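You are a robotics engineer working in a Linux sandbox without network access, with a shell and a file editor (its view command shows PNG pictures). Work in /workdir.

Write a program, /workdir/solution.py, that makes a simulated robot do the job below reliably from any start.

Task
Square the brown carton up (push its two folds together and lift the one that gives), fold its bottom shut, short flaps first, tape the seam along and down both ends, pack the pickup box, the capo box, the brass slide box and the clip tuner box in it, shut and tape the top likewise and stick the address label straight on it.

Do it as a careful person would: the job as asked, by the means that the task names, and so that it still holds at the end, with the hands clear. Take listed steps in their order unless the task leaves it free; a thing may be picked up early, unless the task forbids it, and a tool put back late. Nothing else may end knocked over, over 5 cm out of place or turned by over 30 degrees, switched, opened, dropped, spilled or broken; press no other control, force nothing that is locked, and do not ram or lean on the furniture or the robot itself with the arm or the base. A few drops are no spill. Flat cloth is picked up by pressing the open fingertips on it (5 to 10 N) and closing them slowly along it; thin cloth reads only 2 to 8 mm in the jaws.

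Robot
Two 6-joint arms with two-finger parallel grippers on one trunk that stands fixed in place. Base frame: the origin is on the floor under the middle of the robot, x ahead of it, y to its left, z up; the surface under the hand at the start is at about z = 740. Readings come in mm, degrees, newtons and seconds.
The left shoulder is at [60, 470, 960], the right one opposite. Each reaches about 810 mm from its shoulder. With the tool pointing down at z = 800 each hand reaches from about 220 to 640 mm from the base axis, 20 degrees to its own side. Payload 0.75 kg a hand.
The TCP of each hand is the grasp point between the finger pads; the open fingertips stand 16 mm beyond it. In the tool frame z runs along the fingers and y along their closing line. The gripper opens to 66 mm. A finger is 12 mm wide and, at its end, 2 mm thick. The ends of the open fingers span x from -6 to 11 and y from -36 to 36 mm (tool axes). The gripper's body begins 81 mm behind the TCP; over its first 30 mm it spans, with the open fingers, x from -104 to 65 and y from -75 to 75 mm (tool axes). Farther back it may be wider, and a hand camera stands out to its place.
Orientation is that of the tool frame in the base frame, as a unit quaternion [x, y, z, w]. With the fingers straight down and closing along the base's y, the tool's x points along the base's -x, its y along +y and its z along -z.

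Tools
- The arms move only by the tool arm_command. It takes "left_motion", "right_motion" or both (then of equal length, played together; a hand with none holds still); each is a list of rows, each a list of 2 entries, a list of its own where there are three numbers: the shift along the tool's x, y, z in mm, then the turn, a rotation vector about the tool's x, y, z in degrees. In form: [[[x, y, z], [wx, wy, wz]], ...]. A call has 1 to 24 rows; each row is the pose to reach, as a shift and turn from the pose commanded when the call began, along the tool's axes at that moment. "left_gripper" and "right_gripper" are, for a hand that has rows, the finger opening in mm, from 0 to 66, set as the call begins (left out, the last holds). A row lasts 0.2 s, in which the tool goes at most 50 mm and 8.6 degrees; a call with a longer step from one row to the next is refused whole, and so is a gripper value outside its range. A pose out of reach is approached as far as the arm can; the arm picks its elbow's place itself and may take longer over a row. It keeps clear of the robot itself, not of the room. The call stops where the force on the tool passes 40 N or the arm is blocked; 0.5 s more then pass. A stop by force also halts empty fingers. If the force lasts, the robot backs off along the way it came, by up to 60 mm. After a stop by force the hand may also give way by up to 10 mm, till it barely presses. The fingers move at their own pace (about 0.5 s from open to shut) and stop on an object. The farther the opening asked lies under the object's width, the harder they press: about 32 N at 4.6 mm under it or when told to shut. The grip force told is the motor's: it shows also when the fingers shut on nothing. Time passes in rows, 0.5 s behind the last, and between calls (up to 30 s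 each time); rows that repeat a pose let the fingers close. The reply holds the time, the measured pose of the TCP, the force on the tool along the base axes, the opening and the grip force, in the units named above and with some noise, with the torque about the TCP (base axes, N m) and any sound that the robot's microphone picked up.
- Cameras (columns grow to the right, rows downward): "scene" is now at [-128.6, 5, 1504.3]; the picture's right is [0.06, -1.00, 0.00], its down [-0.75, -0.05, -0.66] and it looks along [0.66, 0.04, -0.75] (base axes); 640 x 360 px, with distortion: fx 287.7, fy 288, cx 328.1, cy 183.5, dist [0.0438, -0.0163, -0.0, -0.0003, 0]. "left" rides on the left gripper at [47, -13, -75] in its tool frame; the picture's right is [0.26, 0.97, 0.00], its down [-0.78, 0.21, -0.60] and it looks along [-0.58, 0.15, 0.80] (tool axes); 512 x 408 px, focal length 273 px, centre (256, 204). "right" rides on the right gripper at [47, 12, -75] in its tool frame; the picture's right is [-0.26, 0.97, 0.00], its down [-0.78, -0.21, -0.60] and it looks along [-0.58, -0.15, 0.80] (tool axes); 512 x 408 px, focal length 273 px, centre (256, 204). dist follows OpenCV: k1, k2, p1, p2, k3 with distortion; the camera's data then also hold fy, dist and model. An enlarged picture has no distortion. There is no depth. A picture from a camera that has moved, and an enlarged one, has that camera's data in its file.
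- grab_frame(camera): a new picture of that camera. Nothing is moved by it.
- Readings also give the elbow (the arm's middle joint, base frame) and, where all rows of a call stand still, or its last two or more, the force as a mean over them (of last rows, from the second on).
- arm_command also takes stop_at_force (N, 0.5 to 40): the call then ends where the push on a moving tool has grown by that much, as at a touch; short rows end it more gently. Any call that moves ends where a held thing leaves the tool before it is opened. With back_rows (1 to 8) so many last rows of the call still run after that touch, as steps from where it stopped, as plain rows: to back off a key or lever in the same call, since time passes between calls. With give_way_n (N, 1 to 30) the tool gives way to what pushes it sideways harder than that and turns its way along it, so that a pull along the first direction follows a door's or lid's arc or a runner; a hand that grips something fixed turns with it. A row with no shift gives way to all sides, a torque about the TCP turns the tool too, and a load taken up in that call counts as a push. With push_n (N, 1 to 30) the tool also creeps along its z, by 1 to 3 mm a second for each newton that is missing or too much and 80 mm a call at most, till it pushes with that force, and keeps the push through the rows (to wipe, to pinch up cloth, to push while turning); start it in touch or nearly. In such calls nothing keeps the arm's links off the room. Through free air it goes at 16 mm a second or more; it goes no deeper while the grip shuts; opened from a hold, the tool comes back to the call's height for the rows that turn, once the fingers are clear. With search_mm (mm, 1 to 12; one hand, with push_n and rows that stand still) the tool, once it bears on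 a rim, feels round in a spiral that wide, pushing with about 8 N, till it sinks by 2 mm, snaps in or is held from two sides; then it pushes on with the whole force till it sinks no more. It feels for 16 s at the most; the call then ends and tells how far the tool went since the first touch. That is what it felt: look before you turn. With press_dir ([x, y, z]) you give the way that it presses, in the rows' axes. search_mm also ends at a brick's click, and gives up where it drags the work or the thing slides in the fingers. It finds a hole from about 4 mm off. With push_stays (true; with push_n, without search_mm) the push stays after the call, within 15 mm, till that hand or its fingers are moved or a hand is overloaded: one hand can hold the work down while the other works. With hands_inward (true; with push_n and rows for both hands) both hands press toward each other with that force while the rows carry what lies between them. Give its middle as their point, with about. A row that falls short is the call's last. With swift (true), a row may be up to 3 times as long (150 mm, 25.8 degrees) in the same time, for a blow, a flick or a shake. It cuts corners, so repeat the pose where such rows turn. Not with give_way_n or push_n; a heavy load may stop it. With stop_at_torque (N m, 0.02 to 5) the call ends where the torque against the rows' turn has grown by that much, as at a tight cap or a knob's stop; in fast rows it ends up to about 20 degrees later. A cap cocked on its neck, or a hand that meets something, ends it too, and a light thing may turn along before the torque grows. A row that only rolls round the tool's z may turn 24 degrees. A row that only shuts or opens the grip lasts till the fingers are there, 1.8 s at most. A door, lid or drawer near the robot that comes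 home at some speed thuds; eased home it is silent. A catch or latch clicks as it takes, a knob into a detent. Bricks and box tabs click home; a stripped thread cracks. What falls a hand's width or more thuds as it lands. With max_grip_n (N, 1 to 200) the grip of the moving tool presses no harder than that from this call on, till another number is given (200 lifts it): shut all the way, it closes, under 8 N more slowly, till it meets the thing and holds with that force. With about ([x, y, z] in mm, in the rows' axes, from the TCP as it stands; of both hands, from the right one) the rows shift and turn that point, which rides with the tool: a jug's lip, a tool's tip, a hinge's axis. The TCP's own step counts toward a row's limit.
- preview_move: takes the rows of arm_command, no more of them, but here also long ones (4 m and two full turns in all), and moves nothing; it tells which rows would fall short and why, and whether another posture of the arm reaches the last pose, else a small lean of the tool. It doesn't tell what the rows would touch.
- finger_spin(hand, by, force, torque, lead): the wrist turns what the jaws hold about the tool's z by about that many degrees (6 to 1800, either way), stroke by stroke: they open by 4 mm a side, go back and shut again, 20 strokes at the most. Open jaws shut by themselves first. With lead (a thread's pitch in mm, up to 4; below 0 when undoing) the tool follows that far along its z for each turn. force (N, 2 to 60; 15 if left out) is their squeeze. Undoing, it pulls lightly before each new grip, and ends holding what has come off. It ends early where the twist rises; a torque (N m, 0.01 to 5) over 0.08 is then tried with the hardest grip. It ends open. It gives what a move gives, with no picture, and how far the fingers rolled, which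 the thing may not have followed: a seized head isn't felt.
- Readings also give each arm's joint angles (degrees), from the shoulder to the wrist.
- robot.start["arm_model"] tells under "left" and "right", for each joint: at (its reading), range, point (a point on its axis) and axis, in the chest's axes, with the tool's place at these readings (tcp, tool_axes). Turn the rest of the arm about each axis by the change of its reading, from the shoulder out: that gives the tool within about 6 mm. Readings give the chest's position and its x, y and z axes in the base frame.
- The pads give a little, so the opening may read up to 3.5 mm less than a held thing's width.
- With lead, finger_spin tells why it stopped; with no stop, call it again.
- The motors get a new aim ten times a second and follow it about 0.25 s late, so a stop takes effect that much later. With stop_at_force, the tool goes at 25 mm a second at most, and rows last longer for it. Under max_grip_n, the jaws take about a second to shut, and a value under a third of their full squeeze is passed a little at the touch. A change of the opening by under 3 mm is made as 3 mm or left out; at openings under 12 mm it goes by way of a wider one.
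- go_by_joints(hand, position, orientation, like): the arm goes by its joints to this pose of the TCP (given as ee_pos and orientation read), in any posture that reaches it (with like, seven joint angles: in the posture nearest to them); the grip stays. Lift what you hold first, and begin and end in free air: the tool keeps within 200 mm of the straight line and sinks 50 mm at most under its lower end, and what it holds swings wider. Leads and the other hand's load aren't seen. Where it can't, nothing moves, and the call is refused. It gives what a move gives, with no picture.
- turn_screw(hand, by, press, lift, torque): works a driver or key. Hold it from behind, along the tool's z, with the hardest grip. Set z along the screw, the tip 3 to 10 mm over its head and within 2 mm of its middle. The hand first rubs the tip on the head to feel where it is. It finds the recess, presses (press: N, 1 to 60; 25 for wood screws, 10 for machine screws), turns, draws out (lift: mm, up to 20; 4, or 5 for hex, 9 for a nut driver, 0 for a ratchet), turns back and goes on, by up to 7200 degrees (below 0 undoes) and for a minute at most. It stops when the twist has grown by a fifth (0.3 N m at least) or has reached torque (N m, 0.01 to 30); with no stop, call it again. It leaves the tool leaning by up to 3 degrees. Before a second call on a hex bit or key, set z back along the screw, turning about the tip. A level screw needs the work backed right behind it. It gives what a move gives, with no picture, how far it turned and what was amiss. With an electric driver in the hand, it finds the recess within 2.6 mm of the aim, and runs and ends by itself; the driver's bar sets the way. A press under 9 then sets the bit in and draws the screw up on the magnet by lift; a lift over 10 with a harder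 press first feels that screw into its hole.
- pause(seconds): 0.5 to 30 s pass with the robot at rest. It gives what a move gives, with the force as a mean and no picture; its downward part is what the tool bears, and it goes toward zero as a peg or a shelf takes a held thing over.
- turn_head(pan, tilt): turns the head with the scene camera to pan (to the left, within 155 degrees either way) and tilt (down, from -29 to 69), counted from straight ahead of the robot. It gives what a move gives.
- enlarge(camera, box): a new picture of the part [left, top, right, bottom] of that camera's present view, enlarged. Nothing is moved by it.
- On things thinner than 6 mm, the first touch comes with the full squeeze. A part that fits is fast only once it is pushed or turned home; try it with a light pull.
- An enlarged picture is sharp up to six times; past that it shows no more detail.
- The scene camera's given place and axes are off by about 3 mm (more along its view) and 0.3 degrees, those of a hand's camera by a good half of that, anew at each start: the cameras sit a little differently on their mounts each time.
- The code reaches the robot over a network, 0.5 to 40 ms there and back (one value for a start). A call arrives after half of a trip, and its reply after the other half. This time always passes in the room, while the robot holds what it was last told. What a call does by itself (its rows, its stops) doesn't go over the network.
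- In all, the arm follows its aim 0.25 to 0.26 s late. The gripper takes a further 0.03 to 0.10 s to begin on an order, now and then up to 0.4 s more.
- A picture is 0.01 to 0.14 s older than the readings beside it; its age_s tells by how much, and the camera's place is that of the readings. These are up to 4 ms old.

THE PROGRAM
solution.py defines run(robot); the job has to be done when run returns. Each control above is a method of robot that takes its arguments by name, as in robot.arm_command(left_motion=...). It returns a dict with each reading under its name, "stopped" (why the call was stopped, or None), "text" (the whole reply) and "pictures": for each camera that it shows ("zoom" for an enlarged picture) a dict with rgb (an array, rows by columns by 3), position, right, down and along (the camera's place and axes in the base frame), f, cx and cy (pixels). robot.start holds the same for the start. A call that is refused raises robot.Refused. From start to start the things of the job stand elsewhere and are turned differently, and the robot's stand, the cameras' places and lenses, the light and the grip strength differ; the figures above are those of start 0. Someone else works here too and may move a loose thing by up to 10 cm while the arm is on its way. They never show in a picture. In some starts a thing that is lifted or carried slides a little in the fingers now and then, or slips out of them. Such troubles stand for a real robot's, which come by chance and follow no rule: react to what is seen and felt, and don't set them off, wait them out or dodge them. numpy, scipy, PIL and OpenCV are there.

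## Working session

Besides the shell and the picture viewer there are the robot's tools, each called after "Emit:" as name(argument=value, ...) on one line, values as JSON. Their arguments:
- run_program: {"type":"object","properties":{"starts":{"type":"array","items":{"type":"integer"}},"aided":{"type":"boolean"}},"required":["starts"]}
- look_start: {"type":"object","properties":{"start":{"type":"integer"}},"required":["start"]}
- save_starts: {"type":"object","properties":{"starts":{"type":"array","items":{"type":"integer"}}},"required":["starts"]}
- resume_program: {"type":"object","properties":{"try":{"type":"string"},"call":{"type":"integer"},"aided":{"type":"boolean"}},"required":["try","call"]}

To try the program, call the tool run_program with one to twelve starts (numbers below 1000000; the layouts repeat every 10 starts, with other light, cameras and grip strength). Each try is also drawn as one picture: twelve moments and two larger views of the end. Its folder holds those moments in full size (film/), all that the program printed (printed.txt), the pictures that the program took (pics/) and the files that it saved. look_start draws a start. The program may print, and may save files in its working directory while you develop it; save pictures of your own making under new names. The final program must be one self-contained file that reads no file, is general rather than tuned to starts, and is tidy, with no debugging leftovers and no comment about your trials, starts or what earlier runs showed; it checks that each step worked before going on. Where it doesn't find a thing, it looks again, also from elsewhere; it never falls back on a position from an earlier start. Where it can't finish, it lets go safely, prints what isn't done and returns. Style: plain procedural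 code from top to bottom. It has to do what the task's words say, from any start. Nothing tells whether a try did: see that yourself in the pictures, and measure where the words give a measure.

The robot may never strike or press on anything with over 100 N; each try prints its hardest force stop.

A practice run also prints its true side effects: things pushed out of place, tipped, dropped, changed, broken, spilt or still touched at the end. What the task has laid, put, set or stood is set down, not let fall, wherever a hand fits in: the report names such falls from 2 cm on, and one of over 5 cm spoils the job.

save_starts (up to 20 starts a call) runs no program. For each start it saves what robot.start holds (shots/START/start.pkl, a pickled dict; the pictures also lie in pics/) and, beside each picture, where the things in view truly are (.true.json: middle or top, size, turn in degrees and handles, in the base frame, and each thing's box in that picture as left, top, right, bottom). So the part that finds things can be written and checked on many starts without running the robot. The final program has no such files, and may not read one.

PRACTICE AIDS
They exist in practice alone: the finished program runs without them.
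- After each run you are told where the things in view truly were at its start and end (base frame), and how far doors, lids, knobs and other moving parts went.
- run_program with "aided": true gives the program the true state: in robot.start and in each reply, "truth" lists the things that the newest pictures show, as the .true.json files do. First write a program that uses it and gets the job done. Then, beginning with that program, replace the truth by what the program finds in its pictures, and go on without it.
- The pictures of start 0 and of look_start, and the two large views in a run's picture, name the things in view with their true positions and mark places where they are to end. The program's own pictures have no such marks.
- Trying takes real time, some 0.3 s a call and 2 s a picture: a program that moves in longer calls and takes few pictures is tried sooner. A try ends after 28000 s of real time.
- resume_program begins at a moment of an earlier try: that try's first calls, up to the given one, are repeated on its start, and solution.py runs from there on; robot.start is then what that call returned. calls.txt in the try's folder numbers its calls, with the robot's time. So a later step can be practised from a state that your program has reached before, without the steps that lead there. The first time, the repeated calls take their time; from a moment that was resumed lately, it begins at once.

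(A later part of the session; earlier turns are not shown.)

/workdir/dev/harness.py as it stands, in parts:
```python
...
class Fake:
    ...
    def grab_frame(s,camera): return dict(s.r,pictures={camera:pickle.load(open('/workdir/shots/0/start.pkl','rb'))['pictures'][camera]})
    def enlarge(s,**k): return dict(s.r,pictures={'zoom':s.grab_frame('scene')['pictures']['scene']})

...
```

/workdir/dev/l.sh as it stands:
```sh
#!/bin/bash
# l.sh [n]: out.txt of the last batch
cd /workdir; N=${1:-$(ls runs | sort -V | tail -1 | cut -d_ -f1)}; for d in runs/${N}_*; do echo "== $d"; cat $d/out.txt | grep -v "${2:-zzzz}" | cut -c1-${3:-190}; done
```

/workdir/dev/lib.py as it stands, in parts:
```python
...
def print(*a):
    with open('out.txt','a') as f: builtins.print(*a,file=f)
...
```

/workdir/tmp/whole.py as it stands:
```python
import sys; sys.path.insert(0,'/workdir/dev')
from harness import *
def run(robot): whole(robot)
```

View /workdir/tmp/a.png

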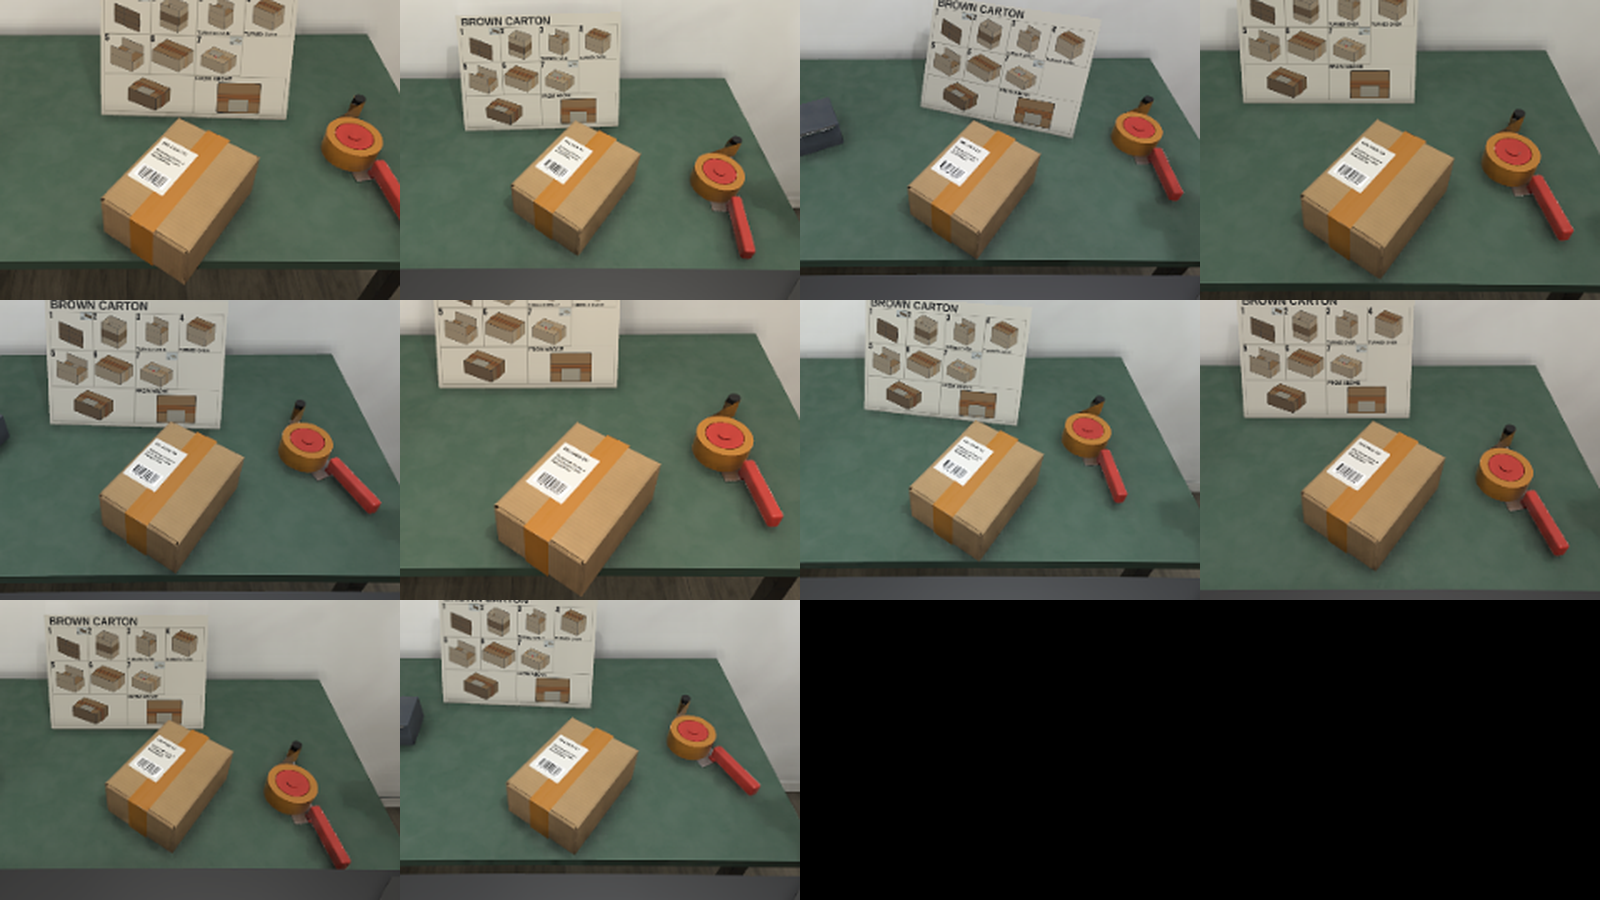

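```bash
cd /workdir; cp solution.py tmp/solution_v5.py; rm -rf tmp/src_v5; cp -r src tmp/src_v5; cat src/50_boxes.py; cat dev/s.sh; sed -n 1,140p dev/harness.py
```

```text
# ---------------------------------------------------------------- moving the boxes

def corners_of(item):
    frame, size = item
    return place(frame, cuboid(size)[-2:].reshape(-1, 3))


def rim_of(item):
    """Points along a block's upper and lower edges."""
    corners = corners_of(item).reshape(2, 4, 3)
    return np.linspace(corners, np.roll(corners, 1, axis=1), 4, endpoint=False).reshape(-1, 3)


def box_grips(size):
    """Tool poses, in a box's frame, that grip it across its width; the plainest come first."""
    return [flat_pose(0, 0, end, 0) @ tip_at(vec(share * size[0], 0, max(size[2] - depth, 6)), pointing(0, pitch))
            for depth, pitch in [*product([23], range(0, 49, 12)), (10, 0), (10, 24)]
            for share in (0, 0.14, -0.14, 0.28, -0.28) for end in (0, 180)]


def room_to_lower(hand, tool, height, gap, blocks):
    """The clearance of the hand, that far open, as it comes straight down to the pose; less if the arm is cramped."""
    way = [shifted(tool, UP * z) for z in np.linspace(height, 0, height // 20 + 1)]
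    ease = path_joints(hand, way)[1] / 2
    if ease < 2:
        return ease
    return min(ease, clearance(np.vstack([place(tool, hand_points(gap)) for tool in way]), blocks))


def was_blocked(frame):
    return any(apart(frame, blocked) < 8 and turned(frame, blocked) < 8 for blocked in S.blocked)


def blocks_but(*names):
    return [item for name, item in S.blocks.items() if name not in names]


def ways_to_grip(name, frame):
    """Each hand and grip that could take a box that lay in this pose, after the room that they have; the best first."""
    size = S.blocks[name][1]
    picks = [(room_to_lower(hand, frame @ held, 60, min(size[1] + 12, 66), blocks_but(name)), hand, held)
             for held in box_grips(size) for hand in HANDS if not was_blocked(frame @ held)]
    return sorted((pick for pick in picks if pick[0] > 2), key=lambda pick: -min(pick[0], 5.5))


def plan_carry(name, goals, walls=None, frame=None):
    """A hand, its grip on the box, and the first of the goals (pose, height to come from) that it can take it to."""
    size, others = S.blocks[name][1], blocks_but(name)
    picks = ways_to_grip(name, S.blocks[name][0] if frame is None else frame)
    for goal, height in goals:
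        for (_, hand, held), either in product(picks, (goal, goal @ flat_pose(0, 0, 180, 0))):
            if not was_blocked(goal) and room_to_lower(hand, either @ held, height, size[1] + 8, walls or others) > 2:
                return hand, held, either, height
    return None


def box_again(view, name, frame, size):
    """The pose of a box in a new picture, or None if it does not show where it was thought to be.

    Glare can take the colour from its top, so its white print counts as well.
    """
    masks = colours(view)
    coloured = np.any([masks[colour] for colour in COLOURS], axis=0)
    weights = np.select([masks[BOXES[name][0]] | masks["white"], coloured, masks["dark"]], [1, -1, -0.6], 0.2)
    change, share = refit(view, frame, size, weights)
    return frame @ flat_pose(*change, 0) if np.abs(change).max() < 10 and share > -0.3 else None


def holds(hand, size):
    return abs(gap_of(hand) - size[1] + 1) < 5


def pick_box(name, hand, held):
    """Look at the box from above, grip it and lift it. False if it is no longer there or was missed."""
    frame, size = S.blocks[name]
    travel(hand, shifted(frame @ held, UP * 60), gap=66)
    for height in (60, 33):
        move(**{hand: shifted(frame @ held, UP * height)}, step=15)
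        seen = box_again(hand_look(hand), name, frame, size)
        frame = box_again(look(frame[:3, 3], 260), name, frame, size) if seen is None else seen
        if frame is None:
            return False
    for height in (16, 0):
        if move(**{hand: shifted(frame @ held, UP * height)}, step=8, hold=1, grips={hand: min(size[1] + 12, 66)}) \
                or np.linalg.norm(lag(hand)) > 6:
            break
    else:
        grip(hand, 0)
    if S.gap[hand] > 0 or not holds(hand, size):
        S.blocked.append(S.blocks[name][0] @ held)
        grip(hand, 66)
        nudge(hand, UP * 60, step=15)
        return False
    S.held[hand], S.load[hand] = place(inverse(held), rim_of(block(np.eye(4), size))), (1.0, TIP)
    del S.blocks[name]
    if nudge(hand, UP * 50, step=12) and not holds(hand, size):
        empty_hand(hand)
        return False
    return True


def empty_hand(hand):
    S.held[hand], S.load[hand], S.contact[hand] = np.zeros((0, 3)), (0.0, TIP), TIP


def lower_box(hand, tool, height):
    """Lower the hand till the box in it stands. Returns how high over the pose that was."""
    for z in [*range(height - 40, 15, -40), 10, 4, -1, -5]:
        if move(**{hand: shifted(tool, UP * z)}, step=12) or lag(hand)[2] > 4 + z / 25:
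            break
    return actual(hand)[2, 3] - tool[2, 3]


def carry_box(name, hand, held, goal, height):
    """Take a box to the goal and set it down there, or back where it was if something is in the way."""
    home, size = S.blocks[name]
    if not pick_box(name, hand, held):
        return
    for frame, above in ((goal, height), (home, 60)):
        travel(hand, shifted(frame @ held, UP * above), pace=0.7)
        if not holds(hand, size):
            break
        if lower_box(hand, frame @ held, above) < 18 or frame is home:
            grip(hand, min(size[1] + 10, 66))
            S.blocks[name] = block(frame, size)
            empty_hand(hand)
        move(**{hand: shifted(frame @ held, UP * above)}, step=15)
        if name in S.blocks:
            break
        S.blocked += [goal, goal @ flat_pose(0, 0, 180, 0)]
    empty_hand(hand)


def plan_slide(name):
    """For a box that cannot be lifted where it lies: a hand, a makeshift pinch, and a shift after which it could be."""
    (frame, size), rim = S.blocks[name], rim_of(S.blocks[name])
    pinches = [frame @ flat_pose(0, 0, end, 0) @ tip_at(vec(inset - size[0] / 2, 0, size[2] - 10), pointing(yaw, pitch))
               for inset, yaw, pitch, end in product((36, 22, 13), (0, 12, -12, 24, -24), (0, 30, 46, 58), (0, 180))]
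    inward = bearing(vec(400, 200 * np.sign(frame[1, 3]), TABLE) - frame[:3, 3])
    room = min(clearance(rim, blocks_but(name, "table")), 8) - 1
    for far, aside in product((70, 100, 40), (0, 25, -25, 50, -50, 80, -80)):
        shifts = np.linspace(0, heading(inward + aside) * far, 5)
        swept = np.vstack([rim + shift for shift in shifts])
        if clearance(swept, blocks_but(name, "table")) < room or not ways_to_grip(name, shifted(frame, shifts[3])):
            continue
        for tool, hand in product(pinches, HANDS):
            way = [shifted(tool, shift) for shift in (UP * 40, *shifts, shifts[-1] + UP * 40)]
            points = np.vstack([place(stop, hand_points(min(size[1] + 20, 66))) for stop in way])
            if path_joints(hand, way)[1] > 0.5 and clearance(points, blocks_but(name)) > 2:
                return hand, tool, shifts[-1]
    return None


def slide_box(name):
    """Slide a box to where it can be lifted. False if there is no way to do that."""
    plan, gap = plan_slide(name), min(S.blocks[name][1][1] + 20, 66)
    if plan is None:
        return False
    hand, tool, shift = plan
    travel(hand, shifted(tool, UP * 40), gap)
    if not move(**{hand: tool}, step=8, hold=1):
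        grip(hand, 0)
        nudge(hand, shift, step=8, hold=1)
        grip(hand, gap)
    nudge(hand, UP * 40, step=10)
    return True


def free_spots(name, zone, handy=False):
    """Places on the bare table, away from the zone's points, where a box could wait; the nearest come first."""
    frame, size = S.blocks[name]
    view = look(vec(440, np.sign(frame[1, 3]) * 360, TABLE), 620)
    masks = colours(view)
    bare = cv2.dilate(masks["table"].astype(np.uint8), np.ones((3, 3))) | outline(view, place(frame, cuboid(size + 8)))
    others = blocks_but(name, "table")
    wish = vec(400, 280 * np.sign(frame[1, 3]), TABLE) if handy else frame[:3, 3]
    spots = [vec(x, y * np.sign(frame[1, 3]), TABLE) for x in range(260, 660, 20) for y in range(120, 620, 20)]
    for spot in sorted(spots, key=lambda spot: np.linalg.norm(spot - wish)):
        for yaw in (0, 90, 45, 135):
            goal = flat_pose(*spot[:2], yaw)
            points = rim_of(block(goal, size + (10, 30, 0)))
            columns, rows = project(view, points[points[:, 2] < TABLE + 1]).astype(int).T
            if in_picture(view, points) and bare[rows, columns].all() \
                    and clearance(points, others) > 8 and clearance(zone, [block(goal, size)]) > 16:
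                yield goal, 60


def clear_zone(zone):
    """Set aside the boxes that lie at these points."""
    for _ in range(12):
        in_the_way = [name for name in S.unpacked if clearance(zone, [S.blocks[name]]) < 7]
        if not in_the_way:
            return
        for name in in_the_way:
            plan = plan_carry(name, free_spots(name, zone))
            if plan:
                carry_box(name, *plan)
                break
        else:
            if not any(map(slide_box, in_the_way)):
                break
        survey()
    raise Failed("no room could be made for the carton")
#!/bin/bash
cd /workdir; dev/l.sh "$1" zzzz 420 | grep -v "^[0-9]* s[35] [0-9]*:[a-z_]* *$" | sed -e 's/[0-9]*:short(0) [0-9]*:short(2) [0-9]*:long(3) [0-9]*:long(1) [0-9]*:hold_shut/FOLD/' -e 's/[0-9]*:take_gun \(press[^F]*F[-0-9.]*\) [0-9]*:start_tape [0-9]*:end_tape [0-9]*:is_taped=True/TAPE \1/' -e 's/[0-9]*:sway_tube(146) [0-9]*:sway_tube(145)/SWAY/' -e 's/=\[([0-9,|.-]*) [0-9.]*\]//' -e 's/[0-9]*:(pickup) [0-9]*:(capo) [0-9]*:(brass ) [0-9]*:(clip t)/ALL4/' | grep -v "^Done\|s3 $\|s6 ALL4 $\|s8 [0-9]*:take_label [0-9]*:label_error=[^:]*$"
"""dev harness: loads src/*.py as one module P, wraps the robot, checkpoints"""
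import sys,os,glob,pickle,types,builtins,traceback,time
import numpy as np, cv2
np.set_printoptions(precision=1,suppress=True,linewidth=170)
def source(): return ''.join(open(f).read() for f in sorted(glob.glob('/workdir/src/*.py')))
def load():
    m=types.ModuleType('prog'); sys.modules['prog']=m; src=source(); fn=f'/tmp/prog_{os.getpid()}.py'; open(fn,'w').write(src)
    exec(compile(src,fn,'exec'),m.__dict__); return m
P=load(); S=P.S
def out(*a):
    with open('out.txt','a') as f: builtins.print(*a,file=f)
P.print=out
class D: n=0; truth={}; last={}; pics=[]; tag=''
class Proxy:
    def __init__(s,r): s._r=r; s.start=r.start; s.Refused=r.Refused
    def __getattr__(s,name):
        def f(**k):
            D.n+=1
            r=getattr(s._r,name)(**k)
            if r.get('stopped'): out(f'  [{D.n}] STOP',r['stopped'].replace('the force on the tool passed its limit ','').replace(' (the readings are from after the stop)','').replace('; the commanded pose is now the measured one',''))
            for key in r:
                if 'out of reach' in key or key=='heard' and set(r[key].replace(',','').split())-{'rip','snap'}: out(f'  [{D.n}]',key,':',r[key])
            if 'truth' in r and r['pictures']:
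                D.last={t['name'].replace('brown carton ',''):t for t in r['truth']}; D.truth.update(D.last)
            if r['pictures']:
                with open('views.pkl','ab') as fh: pickle.dump(dict(n=D.n,tag=D.tag,png={k:cv2.imencode('.png',np.asarray(v['rgb']))[1] for k,v in r['pictures'].items()},truth=D.last if 'truth' in r else None,pic={k:{a:b for a,b in v.items() if a!='rgb'} for k,v in r['pictures'].items()},head_error=getattr(S,'head_error',None),joints=dict(getattr(S,'joints',{})),cam_error=P.camera_error(k['camera'],P.read_joints(k['camera'])) if k.get('camera') in getattr(S,'mount_error',{}) else np.eye(4)),fh)
            return r
        return f
def ckpt(name,quiet=False):
    d={k:v for k,v in vars(S).items() if k!='robot'}; d['reading']={k:v for k,v in d['reading'].items() if k!='pictures'}
    pickle.dump(dict(S=d,n=D.n,truth=D.truth),open(f'ck_{name}.pkl','wb')); quiet or out(f'CKPT {name} {D.n} t={S.reading["time_s"]}')
def restore(path,robot=None):
    d=pickle.load(open('/workdir/runs/'+path,'rb')); vars(S).update(d['S']); D.n=d['n']; D.truth=d['truth']; S.robot=robot
    if 'gun_home' not in d['S'] or 'gun_place' in d['S']: S.gun_home=None if S.gun is not None else S.gun_home
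    if 'backdrop' in d['S'] and 'backdrop_masks' not in d['S']:
        lk=P.look; P.look=lambda p,h:S.backdrop; P.note_backdrop(); P.look=lk
    if hasattr(S,'white') and not isinstance(S.white,dict):
        n=int(path.split('/')[0].split('start')[1]); st=pickle.load(open(f'/workdir/shots/{n}/start.pkl','rb')) if os.path.exists(f'/workdir/shots/{n}') else None
        S.white={'scene':S.white,**{h:P.white_point(P.as_view(st['pictures'][h])) if st else S.white for h in P.HANDS}}
        for v in (S.head,getattr(S,'backdrop',S.head)): v.camera='scene'
def main(robot,body,ck=None):
    robot=Proxy(robot)
    try:
        if ck: restore(ck,robot)
        else: P.begin(robot)
        body()
    except Exception as e: out(repr(e),[f'{f.name}:{f.line[:60]}' for f in traceback.extract_tb(e.__traceback__) if 'harness' not in f.filename][-4:])
def flaps():
    t=D.last; c=t.get('brown carton',{})
    out('   T',' '.join(f"{''.join(w[0] for w in k.split())}={v['now']:.0f}" for k,v in t.items() if 'now' in v and abs(v['now'])>1.5 and k not in('back wall',)),'|',c.get('centre'),c.get('yaw'),c.get('tilt'),*[v for k,v in t.items() if 'tape' in k and 'gun' not in k])
def rep(tag='',hs=('left','right')):
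    s=f'[{D.n}] {tag}'
    for h in hs:
        a,b=P.actual(h),P.aim(h); s+=f" | {h[0]} {a[:3,3]} e{a[:3,3]-b[:3,3]} r{P.turn_vector(a[:3,:3]@b[:3,:3].T)} gap{P.gap_of(h)}"
    out(s)
def views(run):
    """all pictures of a run as corrected views with truth"""
    from PIL import Image
    res=[]; files=sorted(glob.glob(f'/workdir/runs/{run}/pics/*.png'),key=lambda f:int(os.path.basename(f).split('_')[0])); files=[f for f in files if not os.path.basename(f).startswith('000')]
    with open(f'/workdir/runs/{run}/views.pkl','rb') as f:
        while 1:
            try: d=pickle.load(f)
            except EOFError: return res
            for k,p in d['pic'].items():
                rgb=cv2.imdecode(d['png'][k],1) if 'png' in d else np.array(Image.open(files.pop(0)).convert('RGB'))
                v=P.corrected(P.as_view(dict(p,rgb=rgb),'scene' if k=='zoom' else k),d['head_error'] if k in('zoom','scene') else d.get('cam_error',np.eye(4)))
                v.n,v.tag,v.truth,v.kind,v.joints=d['n'],d['tag'],d['truth'],k,d['joints']; res.append(v)
class Fake:
    """ideal robot for dry runs of motions"""
    class Refused(Exception): pass
    def __init__(s,start): s.start=start; s.r={k:v for k,v in start.items() if k!='truth'}; s.r['pictures']={}; s.rows=0
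    def put(s,h,T):
        q0=np.array(s.r[h+'_joint angles'])[P.READ_JOINTS]; q=P.joints_for(h,S.base[h]@T,q0)
        assert q is not None,'fake: out of reach'
        if abs(q-q0).max()>30: builtins.print('!! jump',h,q0,q,D.n)
        if ((q<P.LIMITS[0]+.2)|(q>P.LIMITS[1]-.2)).any(): builtins.print('!! limit',h,q,D.n)
        s.r[h+'_joint angles']=np.insert(q,2,0).tolist(); s.r[h+'_ee_pos']=T[:3,3].tolist(); s.r[h+'_orientation']=P.Rotation.from_matrix(T[:3,:3]).as_quat().tolist()
    def arm_command(s,**k):
        for h in P.HANDS:
            last=S.sent[h]
            if h+'_gripper' in k: s.r[h+'_finger_gap']=k[h+'_gripper']
            for d,w in k.get(h+'_motion',[]):
                T=S.sent[h]@P.pose(d,P.turn(np.array(w))); c=P.inverse(last)@T; last=T; s.rows+=1
                if np.linalg.norm(c[:3,3])>50 or np.linalg.norm(P.turn_vector(c[:3,:3]))>8.6: builtins.print('!! row too long',h,D.n)
                s.put(h,T)
        return dict(s.r)
    def go_by_joints(s,hand,position,orientation,like): s.put(hand,P.pose(position,P.Rotation.from_quat(orientation).as_matrix())); return dict(s.r)
    def turn_head(s,**k): return dict(s.r)
    def pause(s,**k): return dict(s.r)
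    def grab_frame(s,camera): return dict(s.r,pictures={camera:pickle.load(open('/workdir/shots/0/start.pkl','rb'))['pictures'][camera]})
    def enlarge(s,**k): return dict(s.r,pictures={'zoom':s.grab_frame('scene')['pictures']['scene']})

PAL=dict(table=(40,80,50),green=(0,255,0),blue=(0,80,255),red=(255,0,0),brown=(200,160,110),orange=(255,120,0),yellow=(255,255,0),white=(255,255,255),dark=(70,70,70))
def seg(v):
    im=np.zeros_like(v.rgb); im[:]=(120,0,120)
    for k,m in P.colours(v).items(): im[m]=PAL[k]
    return im
def draw(v,faces,col=(0,255,255),im=None,k=1):
    if im is None: im=cv2.resize(v.rgb,None,fx=k,fy=k,interpolation=cv2.INTER_CUBIC)
    cv2.polylines(im,list(np.round(((P.project(v,faces)+.5)*k-.5)*16).astype(np.int32)),True,col,1,cv2.LINE_AA,4); return im
def sheet(ims,cols,sc=1,fn='/workdir/tmp/a.png'):
    h=max(i.shape[0] for i in ims); w=max(i.shape[1] for i in ims); M=np.zeros((-(-len(ims)//cols)*h,cols*w,3),np.uint8)
    for k,i in enumerate(ims): M[k//cols*h:k//cols*h+i.shape[0],k%cols*w:k%cols*w+i.shape[1]]=i
    cv2.imwrite(fn,cv2.resize(M,None,fx=sc,fy=sc,interpolation=cv2.INTER_AREA)[...,::-1])
def away(): S.robot.turn_head(pan=150,tilt=-25)
def replay(V):
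    """make look() return the saved view whose centre is nearest to the point"""
    def look(p,h):
        return min(V,key=lambda v:np.linalg.norm(P.project(v,p)-(320,179))+300*abs(np.log(358*P.place(P.inverse(v.frame),p)[2]/v.f/h)))
    P.look=look
def brief(x):
    if isinstance(x,np.ndarray) and x.shape==(4,4): return f'({x[0,3]:.0f},{x[1,3]:.0f},{x[2,3]:.0f}|{P.bearing(x[:,0]):.1f})'
    if isinstance(x,(tuple,list)) and len(x) and any(x[-1] is y for y in P.STAGES): return '..'
    if isinstance(x,list) and len(x) and isinstance(x[0],tuple): return f'<{len(x)}>'
    if isinstance(x,(tuple,list)): return '['+' '.join(map(brief,x[:6]))+']'
    if isinstance(x,np.ndarray): return str(x) if x.size<7 else '..'
    if isinstance(x,float): return f'{x:.2f}'
    return '..' if isinstance(x,types.SimpleNamespace) or callable(x) or isinstance(x,types.GeneratorType) else str(x)
def spy(*names,after=None,pic=None):
    for name in names:
        def w(*a,_f=getattr(P,name),_n=name,**k):
            ckpt(f'{D.n}_{_n}',True)
            r=_f(*a,**k); out(f'[{D.n}] {_n}',*map(brief,a),'->',brief(r))
            if after: after()
            return r
        setattr(P,name,w)
def peek(p=None,h=420):
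    D.tag='peek'; P.look(P.vec(S.work[0,3],-40,860) if p is None else P.vec(*p),h); D.tag=''; flaps()
def steps(*names):
    for n in names:
        f,*a=n if isinstance(n,tuple) else (n,)
        getattr(P,f)(*a); ckpt(f+''.join(str(int(x)) for x in a))
pr=builtins.print
def trace(p=None,h=420,names=('move',),hands=True):
    """picture + truth after every move"""
    for name in names:
        def w(*a,_f=getattr(P,name),**k):
            r=_f(*a,**k); hs=[x for x in P.HANDS if k.get(x) is not None]
            fr=[f for f in traceback.extract_stack() if 'prog_' in f.filename or 'solution' in f.filename]
            if hs: out(f'[{D.n}] {fr[-1].name}',*[f'{x[0]}{P.actual(x)[:3,3]} lag{P.lag(x)} r{P.turn_vector(P.actual(x)[:3,:3]@P.aim(x)[:3,:3].T).round()}' for x in hs]); peek(p,h)
```

```bash
cd /workdir; cp tmp/whole.py solution.py; sed -n 140,200p dev/harness.py | cut -c1-260
```

```text
            if hs: out(f'[{D.n}] {fr[-1].name}',*[f'{x[0]}{P.actual(x)[:3,3]} lag{P.lag(x)} r{P.turn_vector(P.actual(x)[:3,:3]@P.aim(x)[:3,:3].T).round()}' for x in hs]); peek(p,h)
            return r
        setattr(P,name,w)
def fest(h):
    """force that the tool exerts, from the joints' lag"""
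    q=P.read_joints(h)+S.offset[h]; qs=P.joints_for(h,S.base[h]@S.sent[h],P.read_joints(h))-P.read_joints(h)
    l0=P.spring_lead(h,q,np.zeros(3))[0]; A=np.column_stack([P.spring_lead(h,q,e)[0]-l0 for e in np.eye(3)])
    return np.linalg.lstsq(A,qs-l0,rcond=None)[0]

def gunlog(top):
    G=P.inverse(top)@P.gun_pose(); out('      roller',G[:3,3],'lean',round(np.degrees(np.arctan2(G[0,0],-G[2,0]))),'gap',P.gap_of('right'),'F',fest('right')@top[:3,:3],'L',P.place(P.inverse(top),P.fingertips('left')),fest('left')@top[:3,:3],D.last.get('brown c
def farlook(rim):
    top=P.see_carton(rim,[P.SHUT])[0]; eye=P.place(top,(P.END+110,-150,40)); cam=P.pose(eye,P.axes(P.place(top,(P.END,0,-35))-eye,-P.UP))
    q=max((P.joints_for('right',cam@P.pose(0,P.turn(P.UP,r))@P.inverse(S.mount['right'])) for r in (0,90,-90,180)),key=lambda q:min(P.joint_margin('right',q),10)+(q is not None and min(P.room_for('right',[q]),30)))
    P.travel('right',q,66); D.tag='peek'; P.hand_look('right'); D.tag=''

def state():
    t=D.last; c=t.get('brown carton',{})
    return ' '.join(f"{''.join(w[0] for w in k.split())}={v['now']:.0f}" for k,v in t.items() if 'now' in v and abs(v['now'])>2.5 and abs(v['now']-90)>2.5 and k not in('back wall',))+f" @{np.array(c.get('centre',[0,0])[:2]).astype(int)} {c.get('yaw')}"
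def whole(robot,ck=None,first=0,last=99,names=('slide_box','drag_flat','slide_gun','open_tube','carry_box','sway_tube','shift_carton','steer_carton','fold_short_flap','fold_long_flap','hold_shut','take_gun','start_tape','end_tape','is_taped','turn_over','take_
    """the real run(), with a checkpoint per step and per named function"""
    robot=Proxy(robot); log=[]
    for name in names:
        def w(*a,_f=getattr(P,name),_n=name,**k):
            n=D.n; ckpt(f'{n}_{_n}',True)
            try: r=_f(*a,**k)
            except Exception: log.append(f'{n}:{_n}!'); raise
            x=[str(v) for v in a if isinstance(v,(str,int))][:2]
            log.append(f"{n}:{_n.replace('fold_','').replace('_flap','').replace('carry_box','')}{'('+x[0][:6]+')' if x else ''}"+('='+brief(r) if _n in('open_tube','is_taped','label_error','slide_box') else '')); return r
        setattr(P,name,w)
    roll=P.roll
    def wroll(top,*st,**k):
        r=roll(top,*st,**k)
        if len(st)==1 and st[0][0]==P.WALL and len(st[0])==4:
            import json; a=P.roller_place(top)-(P.WALL,0,-P.TAPE_DOWN); log.append(f'press{a} F{fest("right")@top[:3,0]:.1f}')
        return r
    P.roll=wroll
    hg=P.hold_gun
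    def whg(h):
        if h is not P.GUN_GRIP: log.append('g'+str(np.round(h[:3,3]-P.GUN_GRIP[:3,3])[::2].astype(int)).replace(' ',','))
        return hg(h)
    P.hold_gun=whg
    lb=P.lower_box
    def wlb(hand,tool,h):
        r=lb(hand,tool,h)
        if r>9: log.append(f'LOW{r:.0f} lag{P.lag(hand)}'); D.tag='peek'; P.look(tool[:3,3],350); P.hand_look(hand); D.tag=''
        return r
    P.lower_box=wlb
    def wrapped(i,name,f):
        def g():
            ckpt(f'{D.n}_step{i}',True); n=D.n
            try: f()
            except Exception as e: log.append('EXC '+'>'.join(f.name for f in traceback.extract_tb(e.__traceback__) if 'harness' not in f.filename)+('' if isinstance(e,P.Failed) else repr(e))); raise
            finally:
                if i>1 or log: out(f'{n} s{i}',*log,state() if i in(2,4,7) else '')
                log.clear()
        return name,g
    P.STEPS=tuple(wrapped(i,*s) for i,s in enumerate(P.STEPS))[first:last+1]
    if ck: restore(ck,robot); P.begin=lambda r:None
    try: P.run(robot)
    except Exception as e: out('CRASH',repr(e))
```

Emit:
run_program(starts=[704], aided=true)

```text
start 704: the program ran to its end; ended at 1345 s after 627 calls; force stops 0; side effects: none; picture: runs/148_start704/film.png
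truly, at the start (base frame, mm): pickup box middle [402.0, 328.0, 758.0], turned -12.0 degrees; brown carton inside top [326.0, 102.0, 828.0], turned -91.0 degrees; capo box middle [461.0, -228.0, 753.0], turned 4.0 degrees; brass slide box middle [346.0, 428.0, 757.0], turned 152.0 degrees; clip tuner box middle [343.0, -226.0, 755.0], turned 158.0 degrees; address label middle [558.0, 421.0, 815.0], turned -120.0 degrees; brown carton back bottom flap middle [274.0, -67.0, 752.0], turned to 0.0 degrees (shut 90.0, open 0.0); brown carton back wall middle [368.0, -68.0, 752.0], turned to 178.0 degrees (shut 90.0, open 0.0); brown carton front bottom flap middle [277.0, 103.0, 742.0], turned to 0.0 degrees (shut 90.0, open 0.0); brown carton left bottom flap middle [281.0, 138.0, 749.0], turned to 0.0 degrees (shut 90.0, open 0.0); brown carton left wall middle [371.0, 137.0, 749.0], turned to 2.0 degrees (shut 90.0, open 0.0); brown carton back top flap middle [461.0, -70.0, 752.0], turned to 0.0 degrees (shut 90.0, open 0.0); brown carton front top flap middle [465.0, 100.0, 742.0], turned to 0.0 degrees (shut 90.0, open 0.0); brown carton left top flap middle [461.0, 135.0, 749.0], turned to 0.0 degrees (shut 90.0, open 0.0); label feeder middle [580.0, 408.0, 777.0], turned -120.0 degrees
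truly, at the end (base frame, mm): brown carton middle [455.0, 14.0, 792.0], turned -36.0 degrees; brass slide box middle [443.0, -86.0, 790.0], turned 142.0 degrees; address label middle [429.0, -22.0, 845.0], turned -126.0 degrees; red tape gun middle [502.0, -390.0, 769.0], turned 22.0 degrees
truly, parts that move: brown carton back bottom flap turns from 90 (shut) to 0 (open) degrees: 0 at the start, -2.2 to 90.3 on the way, 90 at the end; brown carton back wall turns from 90 (shut) to 0 (open) degrees: 178 at the start, 45 to 178 on the way, 90.4 at the end; brown carton front bottom flap turns from 90 (shut) to 0 (open) degrees: 0 at the start, 0 to 90.3 on the way, 90 at the end; brown carton left bottom flap turns from 90 (shut) to 0 (open) degrees: 0 at the start, 0 to 120.2 on the way, 89.7 at the end; brown carton left wall turns from 90 (shut) to 0 (open) degrees: 2 at the start, 2 to 135 on the way, 89.6 at the end; brown carton back top flap turns from 90 (shut) to 0 (open) degrees: 0 at the start, -3.9 to 90.3 on the way, 89.9 at the end; brown carton front top flap turns from 90 (shut) to 0 (open) degrees: 0 at the start, -1.1 to 90.3 on the way, 90.2 at the end; brown carton left top flap turns from 90 (shut) to 0 (open) degrees: 0 at the start, 0 to 106.6 on the way, 90 at the end
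```

```bash
cd /workdir; dev/s.sh 148 | head -5; awk '$2>135 && $2<300' runs/147_start704/calls.txt | awk '{printf "%s:%s:%s ",$1,$2,substr($4,1,5)}'; echo; ls runs/147_start704/pics | grep png | head -70 | tr '\n' ' '
```

```text
== runs/148_start704
92 s2 100:(pickup) 124:(capo) 150:(clip t) 175:open_tube(14) SWAY  @[397 -47] -80.0
221 s4 221:is_taped=False FOLD 274:take_gun g[-3,,2] g[-5,,4] press[-17.2   5.1   7. ] F-6.9 290:start_tape 298:end_tape 318:is_taped=True  @[ 352 -147] -36.0
462 s7 462:is_taped=False 469:shift_carton FOLD 526:take_gun g[-2,,1] g[-3,,0] press[-16.7   4.8   7.2] F-6.4 542:start_tape 550:end_tape 569:is_taped=True  @[454  12] -36.0
608 s9 611:label_error=[-0.4 -0.3 -0.5] 
80:137.8:arm_c 81:139.3:arm_c 82:140.1:go_by 83:142.8:arm_c 84:142.9:enlar 85:147.3:arm_c 86:148.3:pause 87:148.4:grab_ 88:150.6:arm_c 89:153.7:arm_c 90:155.2:arm_c 91:156.0:go_by 92:160.0:arm_c 93:161.7:enlar 94:162.5:arm_c 95:163.4:arm_c 96:163.4:enlar 97:163.4:enlar 98:164.6:arm_c 99:165.4:arm_c 100:165.4:enlar 101:165.8:enlar 102:168.7:arm_c 103:169.4:arm_c 104:170.4:pause 105:170.5:grab_ 106:171.6:arm_c 107:172.6:pause 108:172.6:grab_ 109:174.0:arm_c 110:175.2:arm_c 111:176.7:arm_c 112:178.3:arm_c 113:179.6:arm_c 114:181.0:arm_c 115:182.3:arm_c 116:183.1:arm_c 117:183.8:go_by 118:186.8:arm_c 119:187.6:go_by 120:188.3:arm_c 121:189.1:arm_c 122:189.8:arm_c 123:189.9:enlar 124:189.9:enlar 125:191.1:arm_c 126:191.8:arm_c 127:191.9:enlar 128:192.2:enlar 129:195.0:arm_c 130:195.8:arm_c 131:196.8:pause 132:196.9:grab_ 133:197.9:arm_c 134:198.9:pause 135:198.9:grab_ 136:200.3:arm_c 137:201.7:arm_c 138:203.2:arm_c 139:204.8:arm_c 140:207.8:arm_c 141:209.1:arm_c 142:209.9:arm_c 143:210.6:arm_c 144:211.3:arm_c 145:212.7:arm_c 146:214.2:arm_c 147:216.8:arm_c 148:217.6:arm_c 149:217.6:enlar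 150:217.7:enlar 151:218.2:enlar 152:223.6:arm_c 153:225.4:arm_c 154:226.1:arm_c 155:227.2:pause 156:227.2:grab_ 157:227.3:enlar 158:228.1:arm_c 159:233.5:arm_c 160:235.3:arm_c 161:235.4:enlar 162:235.4:enlar 163:236.0:enlar 164:241.5:arm_c 165:243.2:arm_c 166:244.0:arm_c 167:245.0:pause 168:245.0:grab_ 169:246.0:arm_c 170:247.1:pause 171:247.1:grab_ 172:248.5:arm_c 173:249.6:arm_c 174:251.2:arm_c 175:252.7:arm_c 176:255.1:arm_c 177:256.5:arm_c 178:257.2:arm_c 179:257.9:arm_c 180:258.7:arm_c 181:259.6:arm_c 182:262.0:arm_c 183:263.6:arm_c 184:264.3:arm_c 185:269.7:arm_c 186:271.5:arm_c 187:271.5:enlar 188:271.6:enlar 189:272.2:enlar 190:277.6:arm_c 191:278.6:arm_c 192:279.3:arm_c 193:280.4:pause 194:280.4:grab_ 195:281.4:arm_c 196:282.4:pause 197:282.5:grab_ 198:283.9:arm_c 199:285.2:arm_c 200:286.8:arm_c 201:288.3:arm_c 202:293.7:arm_c 203:296.9:arm_c 204:298.2:arm_c 205:299.0:arm_c 206:299.7:arm_c 
000_left.png 000_right.png 000_scene.png 007_scene.png 008_zoom.png 009_zoom.png 010_zoom.png 014_left.png 017_left.png 022_left.png 026_left.png 030_left.png 034_left.png 037_left.png 043_right.png 046_right.png 051_right.png 055_right.png 059_right.png 063_right.png 066_right.png 070_zoom.png 074_left.png 081_zoom.png 085_left.png 092_zoom.png 096_right.png 103_zoom.png 107_right.png 114_zoom.png 117_zoom.png 118_zoom.png 122_zoom.png 123_zoom.png 127_left.png 131_left.png 147_zoom.png 148_zoom.png 151_zoom.png 152_zoom.png 157_left.png 160_left.png 176_zoom.png 177_zoom.png 178_zoom.png 184_right.png 185_zoom.png 189_zoom.png 190_zoom.png 191_zoom.png 197_right.png 200_right.png 218_zoom.png 219_zoom.png 220_zoom.png 225_right.png 228_right.png 246_zoom.png 247_zoom.png 252_zoom.png 258_zoom.png 260_zoom.png 276_zoom.png 285_zoom.png 286_zoom.png 289_zoom.png 299_zoom.png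 302_zoom.png 303_zoom.png 306_zoom.png 
```

```bash
cd /workdir; python3 - <<'E'
from PIL import Image
fs='122_zoom 123_zoom 127_left 131_left 147_zoom 148_zoom 151_zoom 152_zoom 157_left 160_left 176_zoom 177_zoom'.split()
sh=Image.new('RGB',(512*3,300*4))
for i,f in enumerate(fs):
    im=Image.open(f'runs/147_start704/pics/{f}.png'); im.thumbnail((512,300)); sh.paste(im,((i%3)*512,(i//3)*300))
sh.save('tmp/a.png')
E
cat > solution.py <<'E'
def run(robot):
    print(robot.start["text"][:900])
    r=robot.grab_frame(camera="scene")
    for t in r["truth"]:
        if "box" in t["name"] or "feeder" in t["name"] or "label" in t["name"]: print({k:v for k,v in t.items() if k in("name","centre","yaw","tilt")})
    robot.enlarge(camera="scene",box=[130,120,390,266]); robot.grab_frame(camera="left")
E
```

```text
(no output)
```

View /workdir/tmp/a.png

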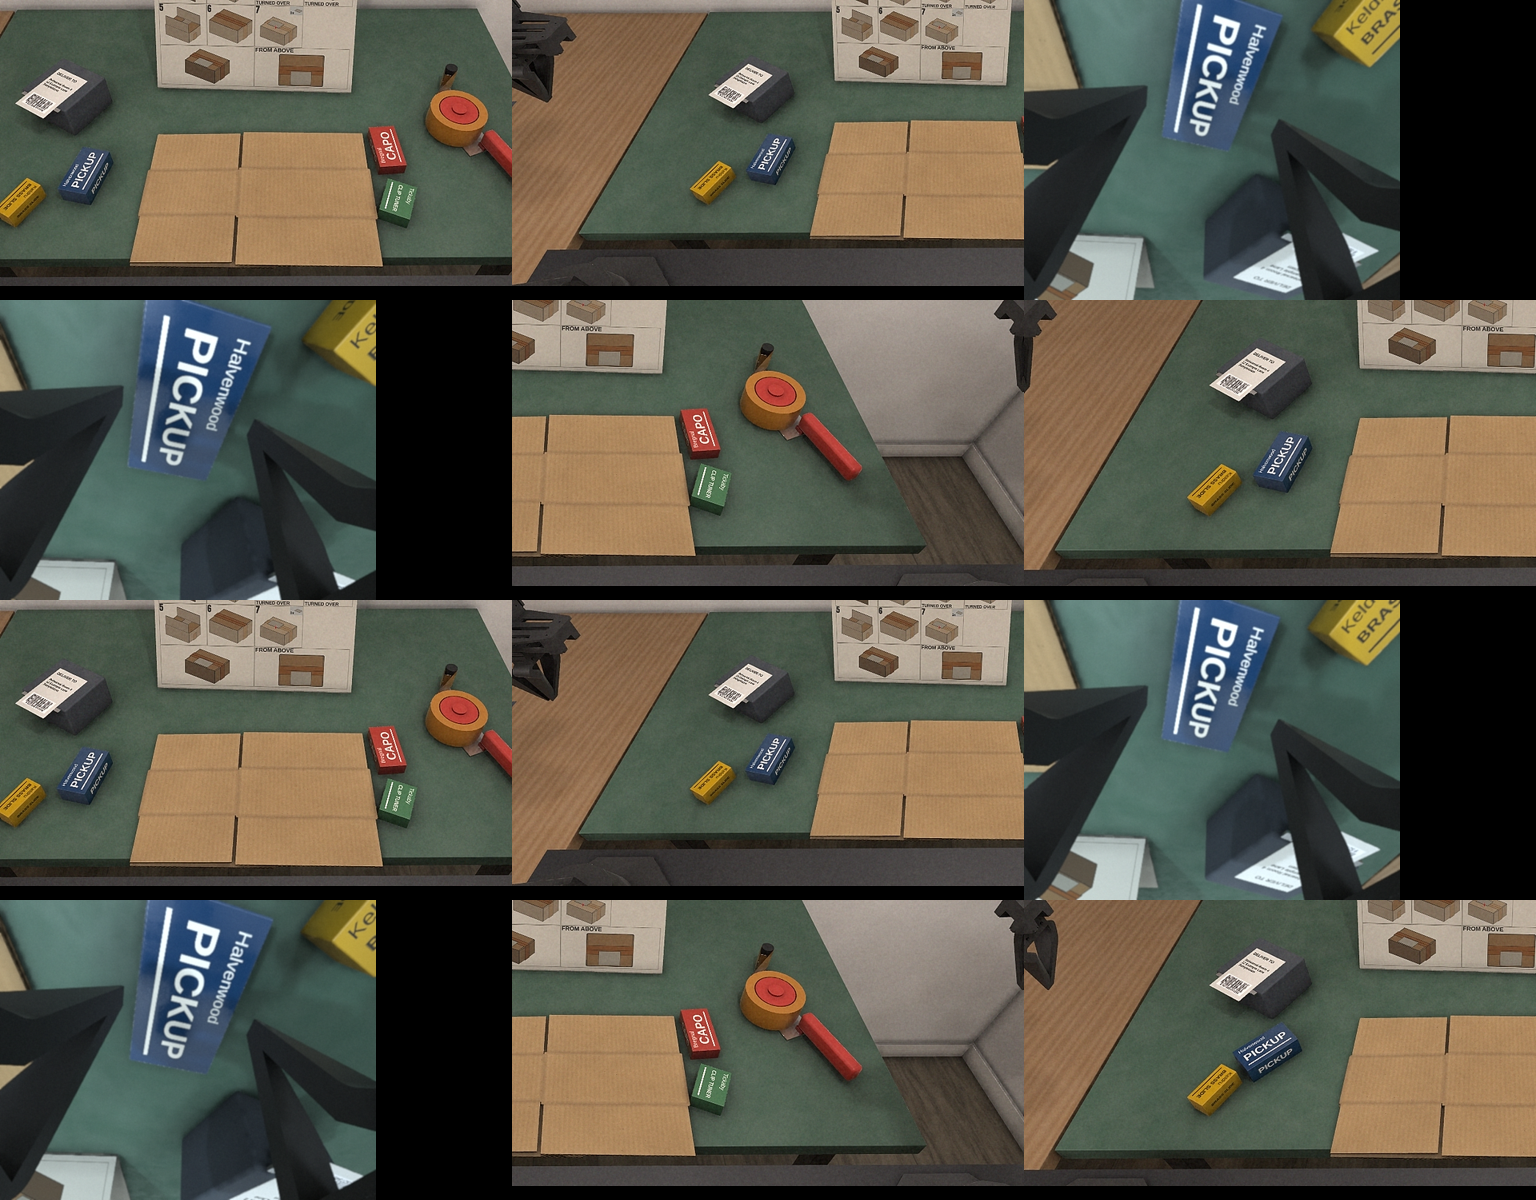

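Emit:
resume_program(try="147_start704", call=113, aided=true)

```text
start 704: the program ran to its end; ended at 180 s after 3 calls; force stops 0; side effects: pickup box was let fall 5 cm into its place; picture: runs/149_start704/film.png
truly, at the start (base frame, mm): pickup box middle [402.0, 328.0, 758.0], turned -12.0 degrees; brown carton inside top [326.0, 102.0, 828.0], turned -91.0 degrees; capo box middle [461.0, -228.0, 753.0], turned 4.0 degrees; brass slide box middle [346.0, 428.0, 757.0], turned 152.0 degrees; clip tuner box middle [343.0, -226.0, 755.0], turned 158.0 degrees; address label middle [558.0, 421.0, 815.0], turned -120.0 degrees; brown carton back bottom flap middle [274.0, -67.0, 752.0], turned to 0.0 degrees (shut 90.0, open 0.0); brown carton back wall middle [368.0, -68.0, 752.0], turned to 178.0 degrees (shut 90.0, open 0.0); brown carton front bottom flap middle [277.0, 103.0, 742.0], turned to 0.0 degrees (shut 90.0, open 0.0); brown carton left bottom flap middle [281.0, 138.0, 749.0], turned to 0.0 degrees (shut 90.0, open 0.0); brown carton left wall middle [371.0, 137.0, 749.0], turned to 2.0 degrees (shut 90.0, open 0.0); brown carton back top flap middle [461.0, -70.0, 752.0], turned to 0.0 degrees (shut 90.0, open 0.0); brown carton front top flap middle [465.0, 100.0, 742.0], turned to 0.0 degrees (shut 90.0, open 0.0); brown carton left top flap middle [461.0, 135.0, 749.0], turned to 0.0 degrees (shut 90.0, open 0.0); label feeder middle [580.0, 408.0, 777.0], turned -120.0 degrees
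truly, at the end (base frame, mm): brown carton middle [371.0, 102.0, 742.0], turned -91.0 degrees; pickup box middle [401.0, 331.0, 758.0], turned -13.0 degrees; brown carton inside top [326.0, 102.0, 828.0], turned -91.0 degrees; capo box middle [461.0, -228.0, 753.0], turned 4.0 degrees; brass slide box middle [346.0, 428.0, 757.0], turned 152.0 degrees; clip tuner box middle [343.0, -226.0, 755.0], turned 158.0 degrees; address label middle [558.0, 421.0, 815.0], turned -120.0 degrees; label feeder middle [580.0, 408.0, 777.0], turned -120.0 degrees; brown carton left wall middle [371.0, 137.0, 749.0], turned to 2.0 degrees (shut 90.0, open 0.0); brown carton left top flap middle [461.0, 135.0, 749.0], turned to 0.0 degrees (shut 90.0, open 0.0); brown carton left bottom flap middle [281.0, 138.0, 749.0], turned to 0.0 degrees (shut 90.0, open 0.0); brown carton front top flap middle [465.0, 100.0, 742.0], turned to 0.0 degrees (shut 90.0, open 0.0); brown carton front bottom flap middle [277.0, 103.0, 742.0], turned to 0.0 degrees (shut 90.0, open 0.0); brown carton back wall middle [368.0, -68.0, 752.0], turned to 178.0 degrees (shut 90.0, open 0.0); brown carton back top flap middle [461.0, -70.0, 752.0], turned to 0.0 degrees (shut 90.0, open 0.0); brown carton back bottom flap middle [274.0, -67.0, 752.0], turned to 0.0 degrees (shut 90.0, open 0.0)
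truly, parts that move: brown carton back bottom flap turns from 90 (shut) to 0 (open) degrees: 0 at the start, 0 to 0 on the way, 0 at the end; brown carton back wall turns from 90 (shut) to 0 (open) degrees: 178 at the start, 178 to 178 on the way, 178 at the end; brown carton front bottom flap turns from 90 (shut) to 0 (open) degrees: 0 at the start, 0 to 0 on the way, 0 at the end; brown carton left bottom flap turns from 90 (shut) to 0 (open) degrees: 0 at the start, 0 to 0 on the way, 0 at the end; brown carton left wall turns from 90 (shut) to 0 (open) degrees: 2 at the start, 2 to 2 on the way, 2 at the end; brown carton back top flap turns from 90 (shut) to 0 (open) degrees: 0 at the start, 0 to 0 on the way, 0 at the end; brown carton front top flap turns from 90 (shut) to 0 (open) degrees: 0 at the start, 0 to 0 on the way, 0 at the end; brown carton left top flap turns from 90 (shut) to 0 (open) degrees: 0 at the start, 0 to 0 on the way, 0 at the end
time_s: 179.6
left_ee_pos: [407.5, 328.5, 825.1]
left_orientation: [0.152, 0.988, 0.02, 0.007]
left_force: [0.8, -1.1, 0.3]
left_ft_torque: [0.01, 0.01, -0.01]
left_finger_gap: 0.0
left_gripper_force: 22.8
left_joint angles: [23.4, 18.5, 0.0, 113.5, -3.2, 47.9, 8.1]
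left_elbow: [198.9, 410.0, 1226.0]
right_ee_pos: [267.5, -497.6, 1101.6]
right_orientation: [-0.009, 1.0, 0.019, -0.009]
right_force: [-0.6, 0.8, -1.1]
right_ft_torque: [-0.06, -0.04, -0.04]
right_finger_gap: 0.0
right_gripper_force: 25.8
right_joint angles: [-9.5, -26.8, 0.0, 107.9, 2.0, 100.4, -10.3]
right_elbow: [-21.0, -456.0, 1254.9]
left joints allow a turn about the tool's z of: [180.0, -160.0]
chest position: [0.0, -0.1, 959.9]
chest axes: [[1.0, 0.0, 0.0], [0.0, 1.0, 0.0], [0.0, 0.0, 1.0]]
head pan, tilt: [0.0, 45.0]
stopped in row 1 (left hand): the held thing left the tool; the commanded pose is now the measured on
{'name': 'pickup box', 'centre': [401.0, 331.0, 758.0], 'yaw': -13.0, 'tilt': 0}
{'name': 'capo box', 'centre': [461.0, -228.0, 753.0], 'yaw': 4.0, 'tilt': 0}
{'name': 'brass slide box', 'centre': [346.0, 428.0, 757.0], 'yaw': 152.0, 'tilt': 0}
{'name': 'clip tuner box', 'centre': [343.0, -226.0, 755.0], 'yaw': 158.0, 'tilt': 0}
{'name': 'address label', 'centre': [558.0, 421.0, 815.0], 'yaw': -120.0, 'tilt': 0}
{'name': 'label feeder', 'centre': [580.0, 408.0, 777.0], 'yaw': -120.0, 'tilt': 0}
```

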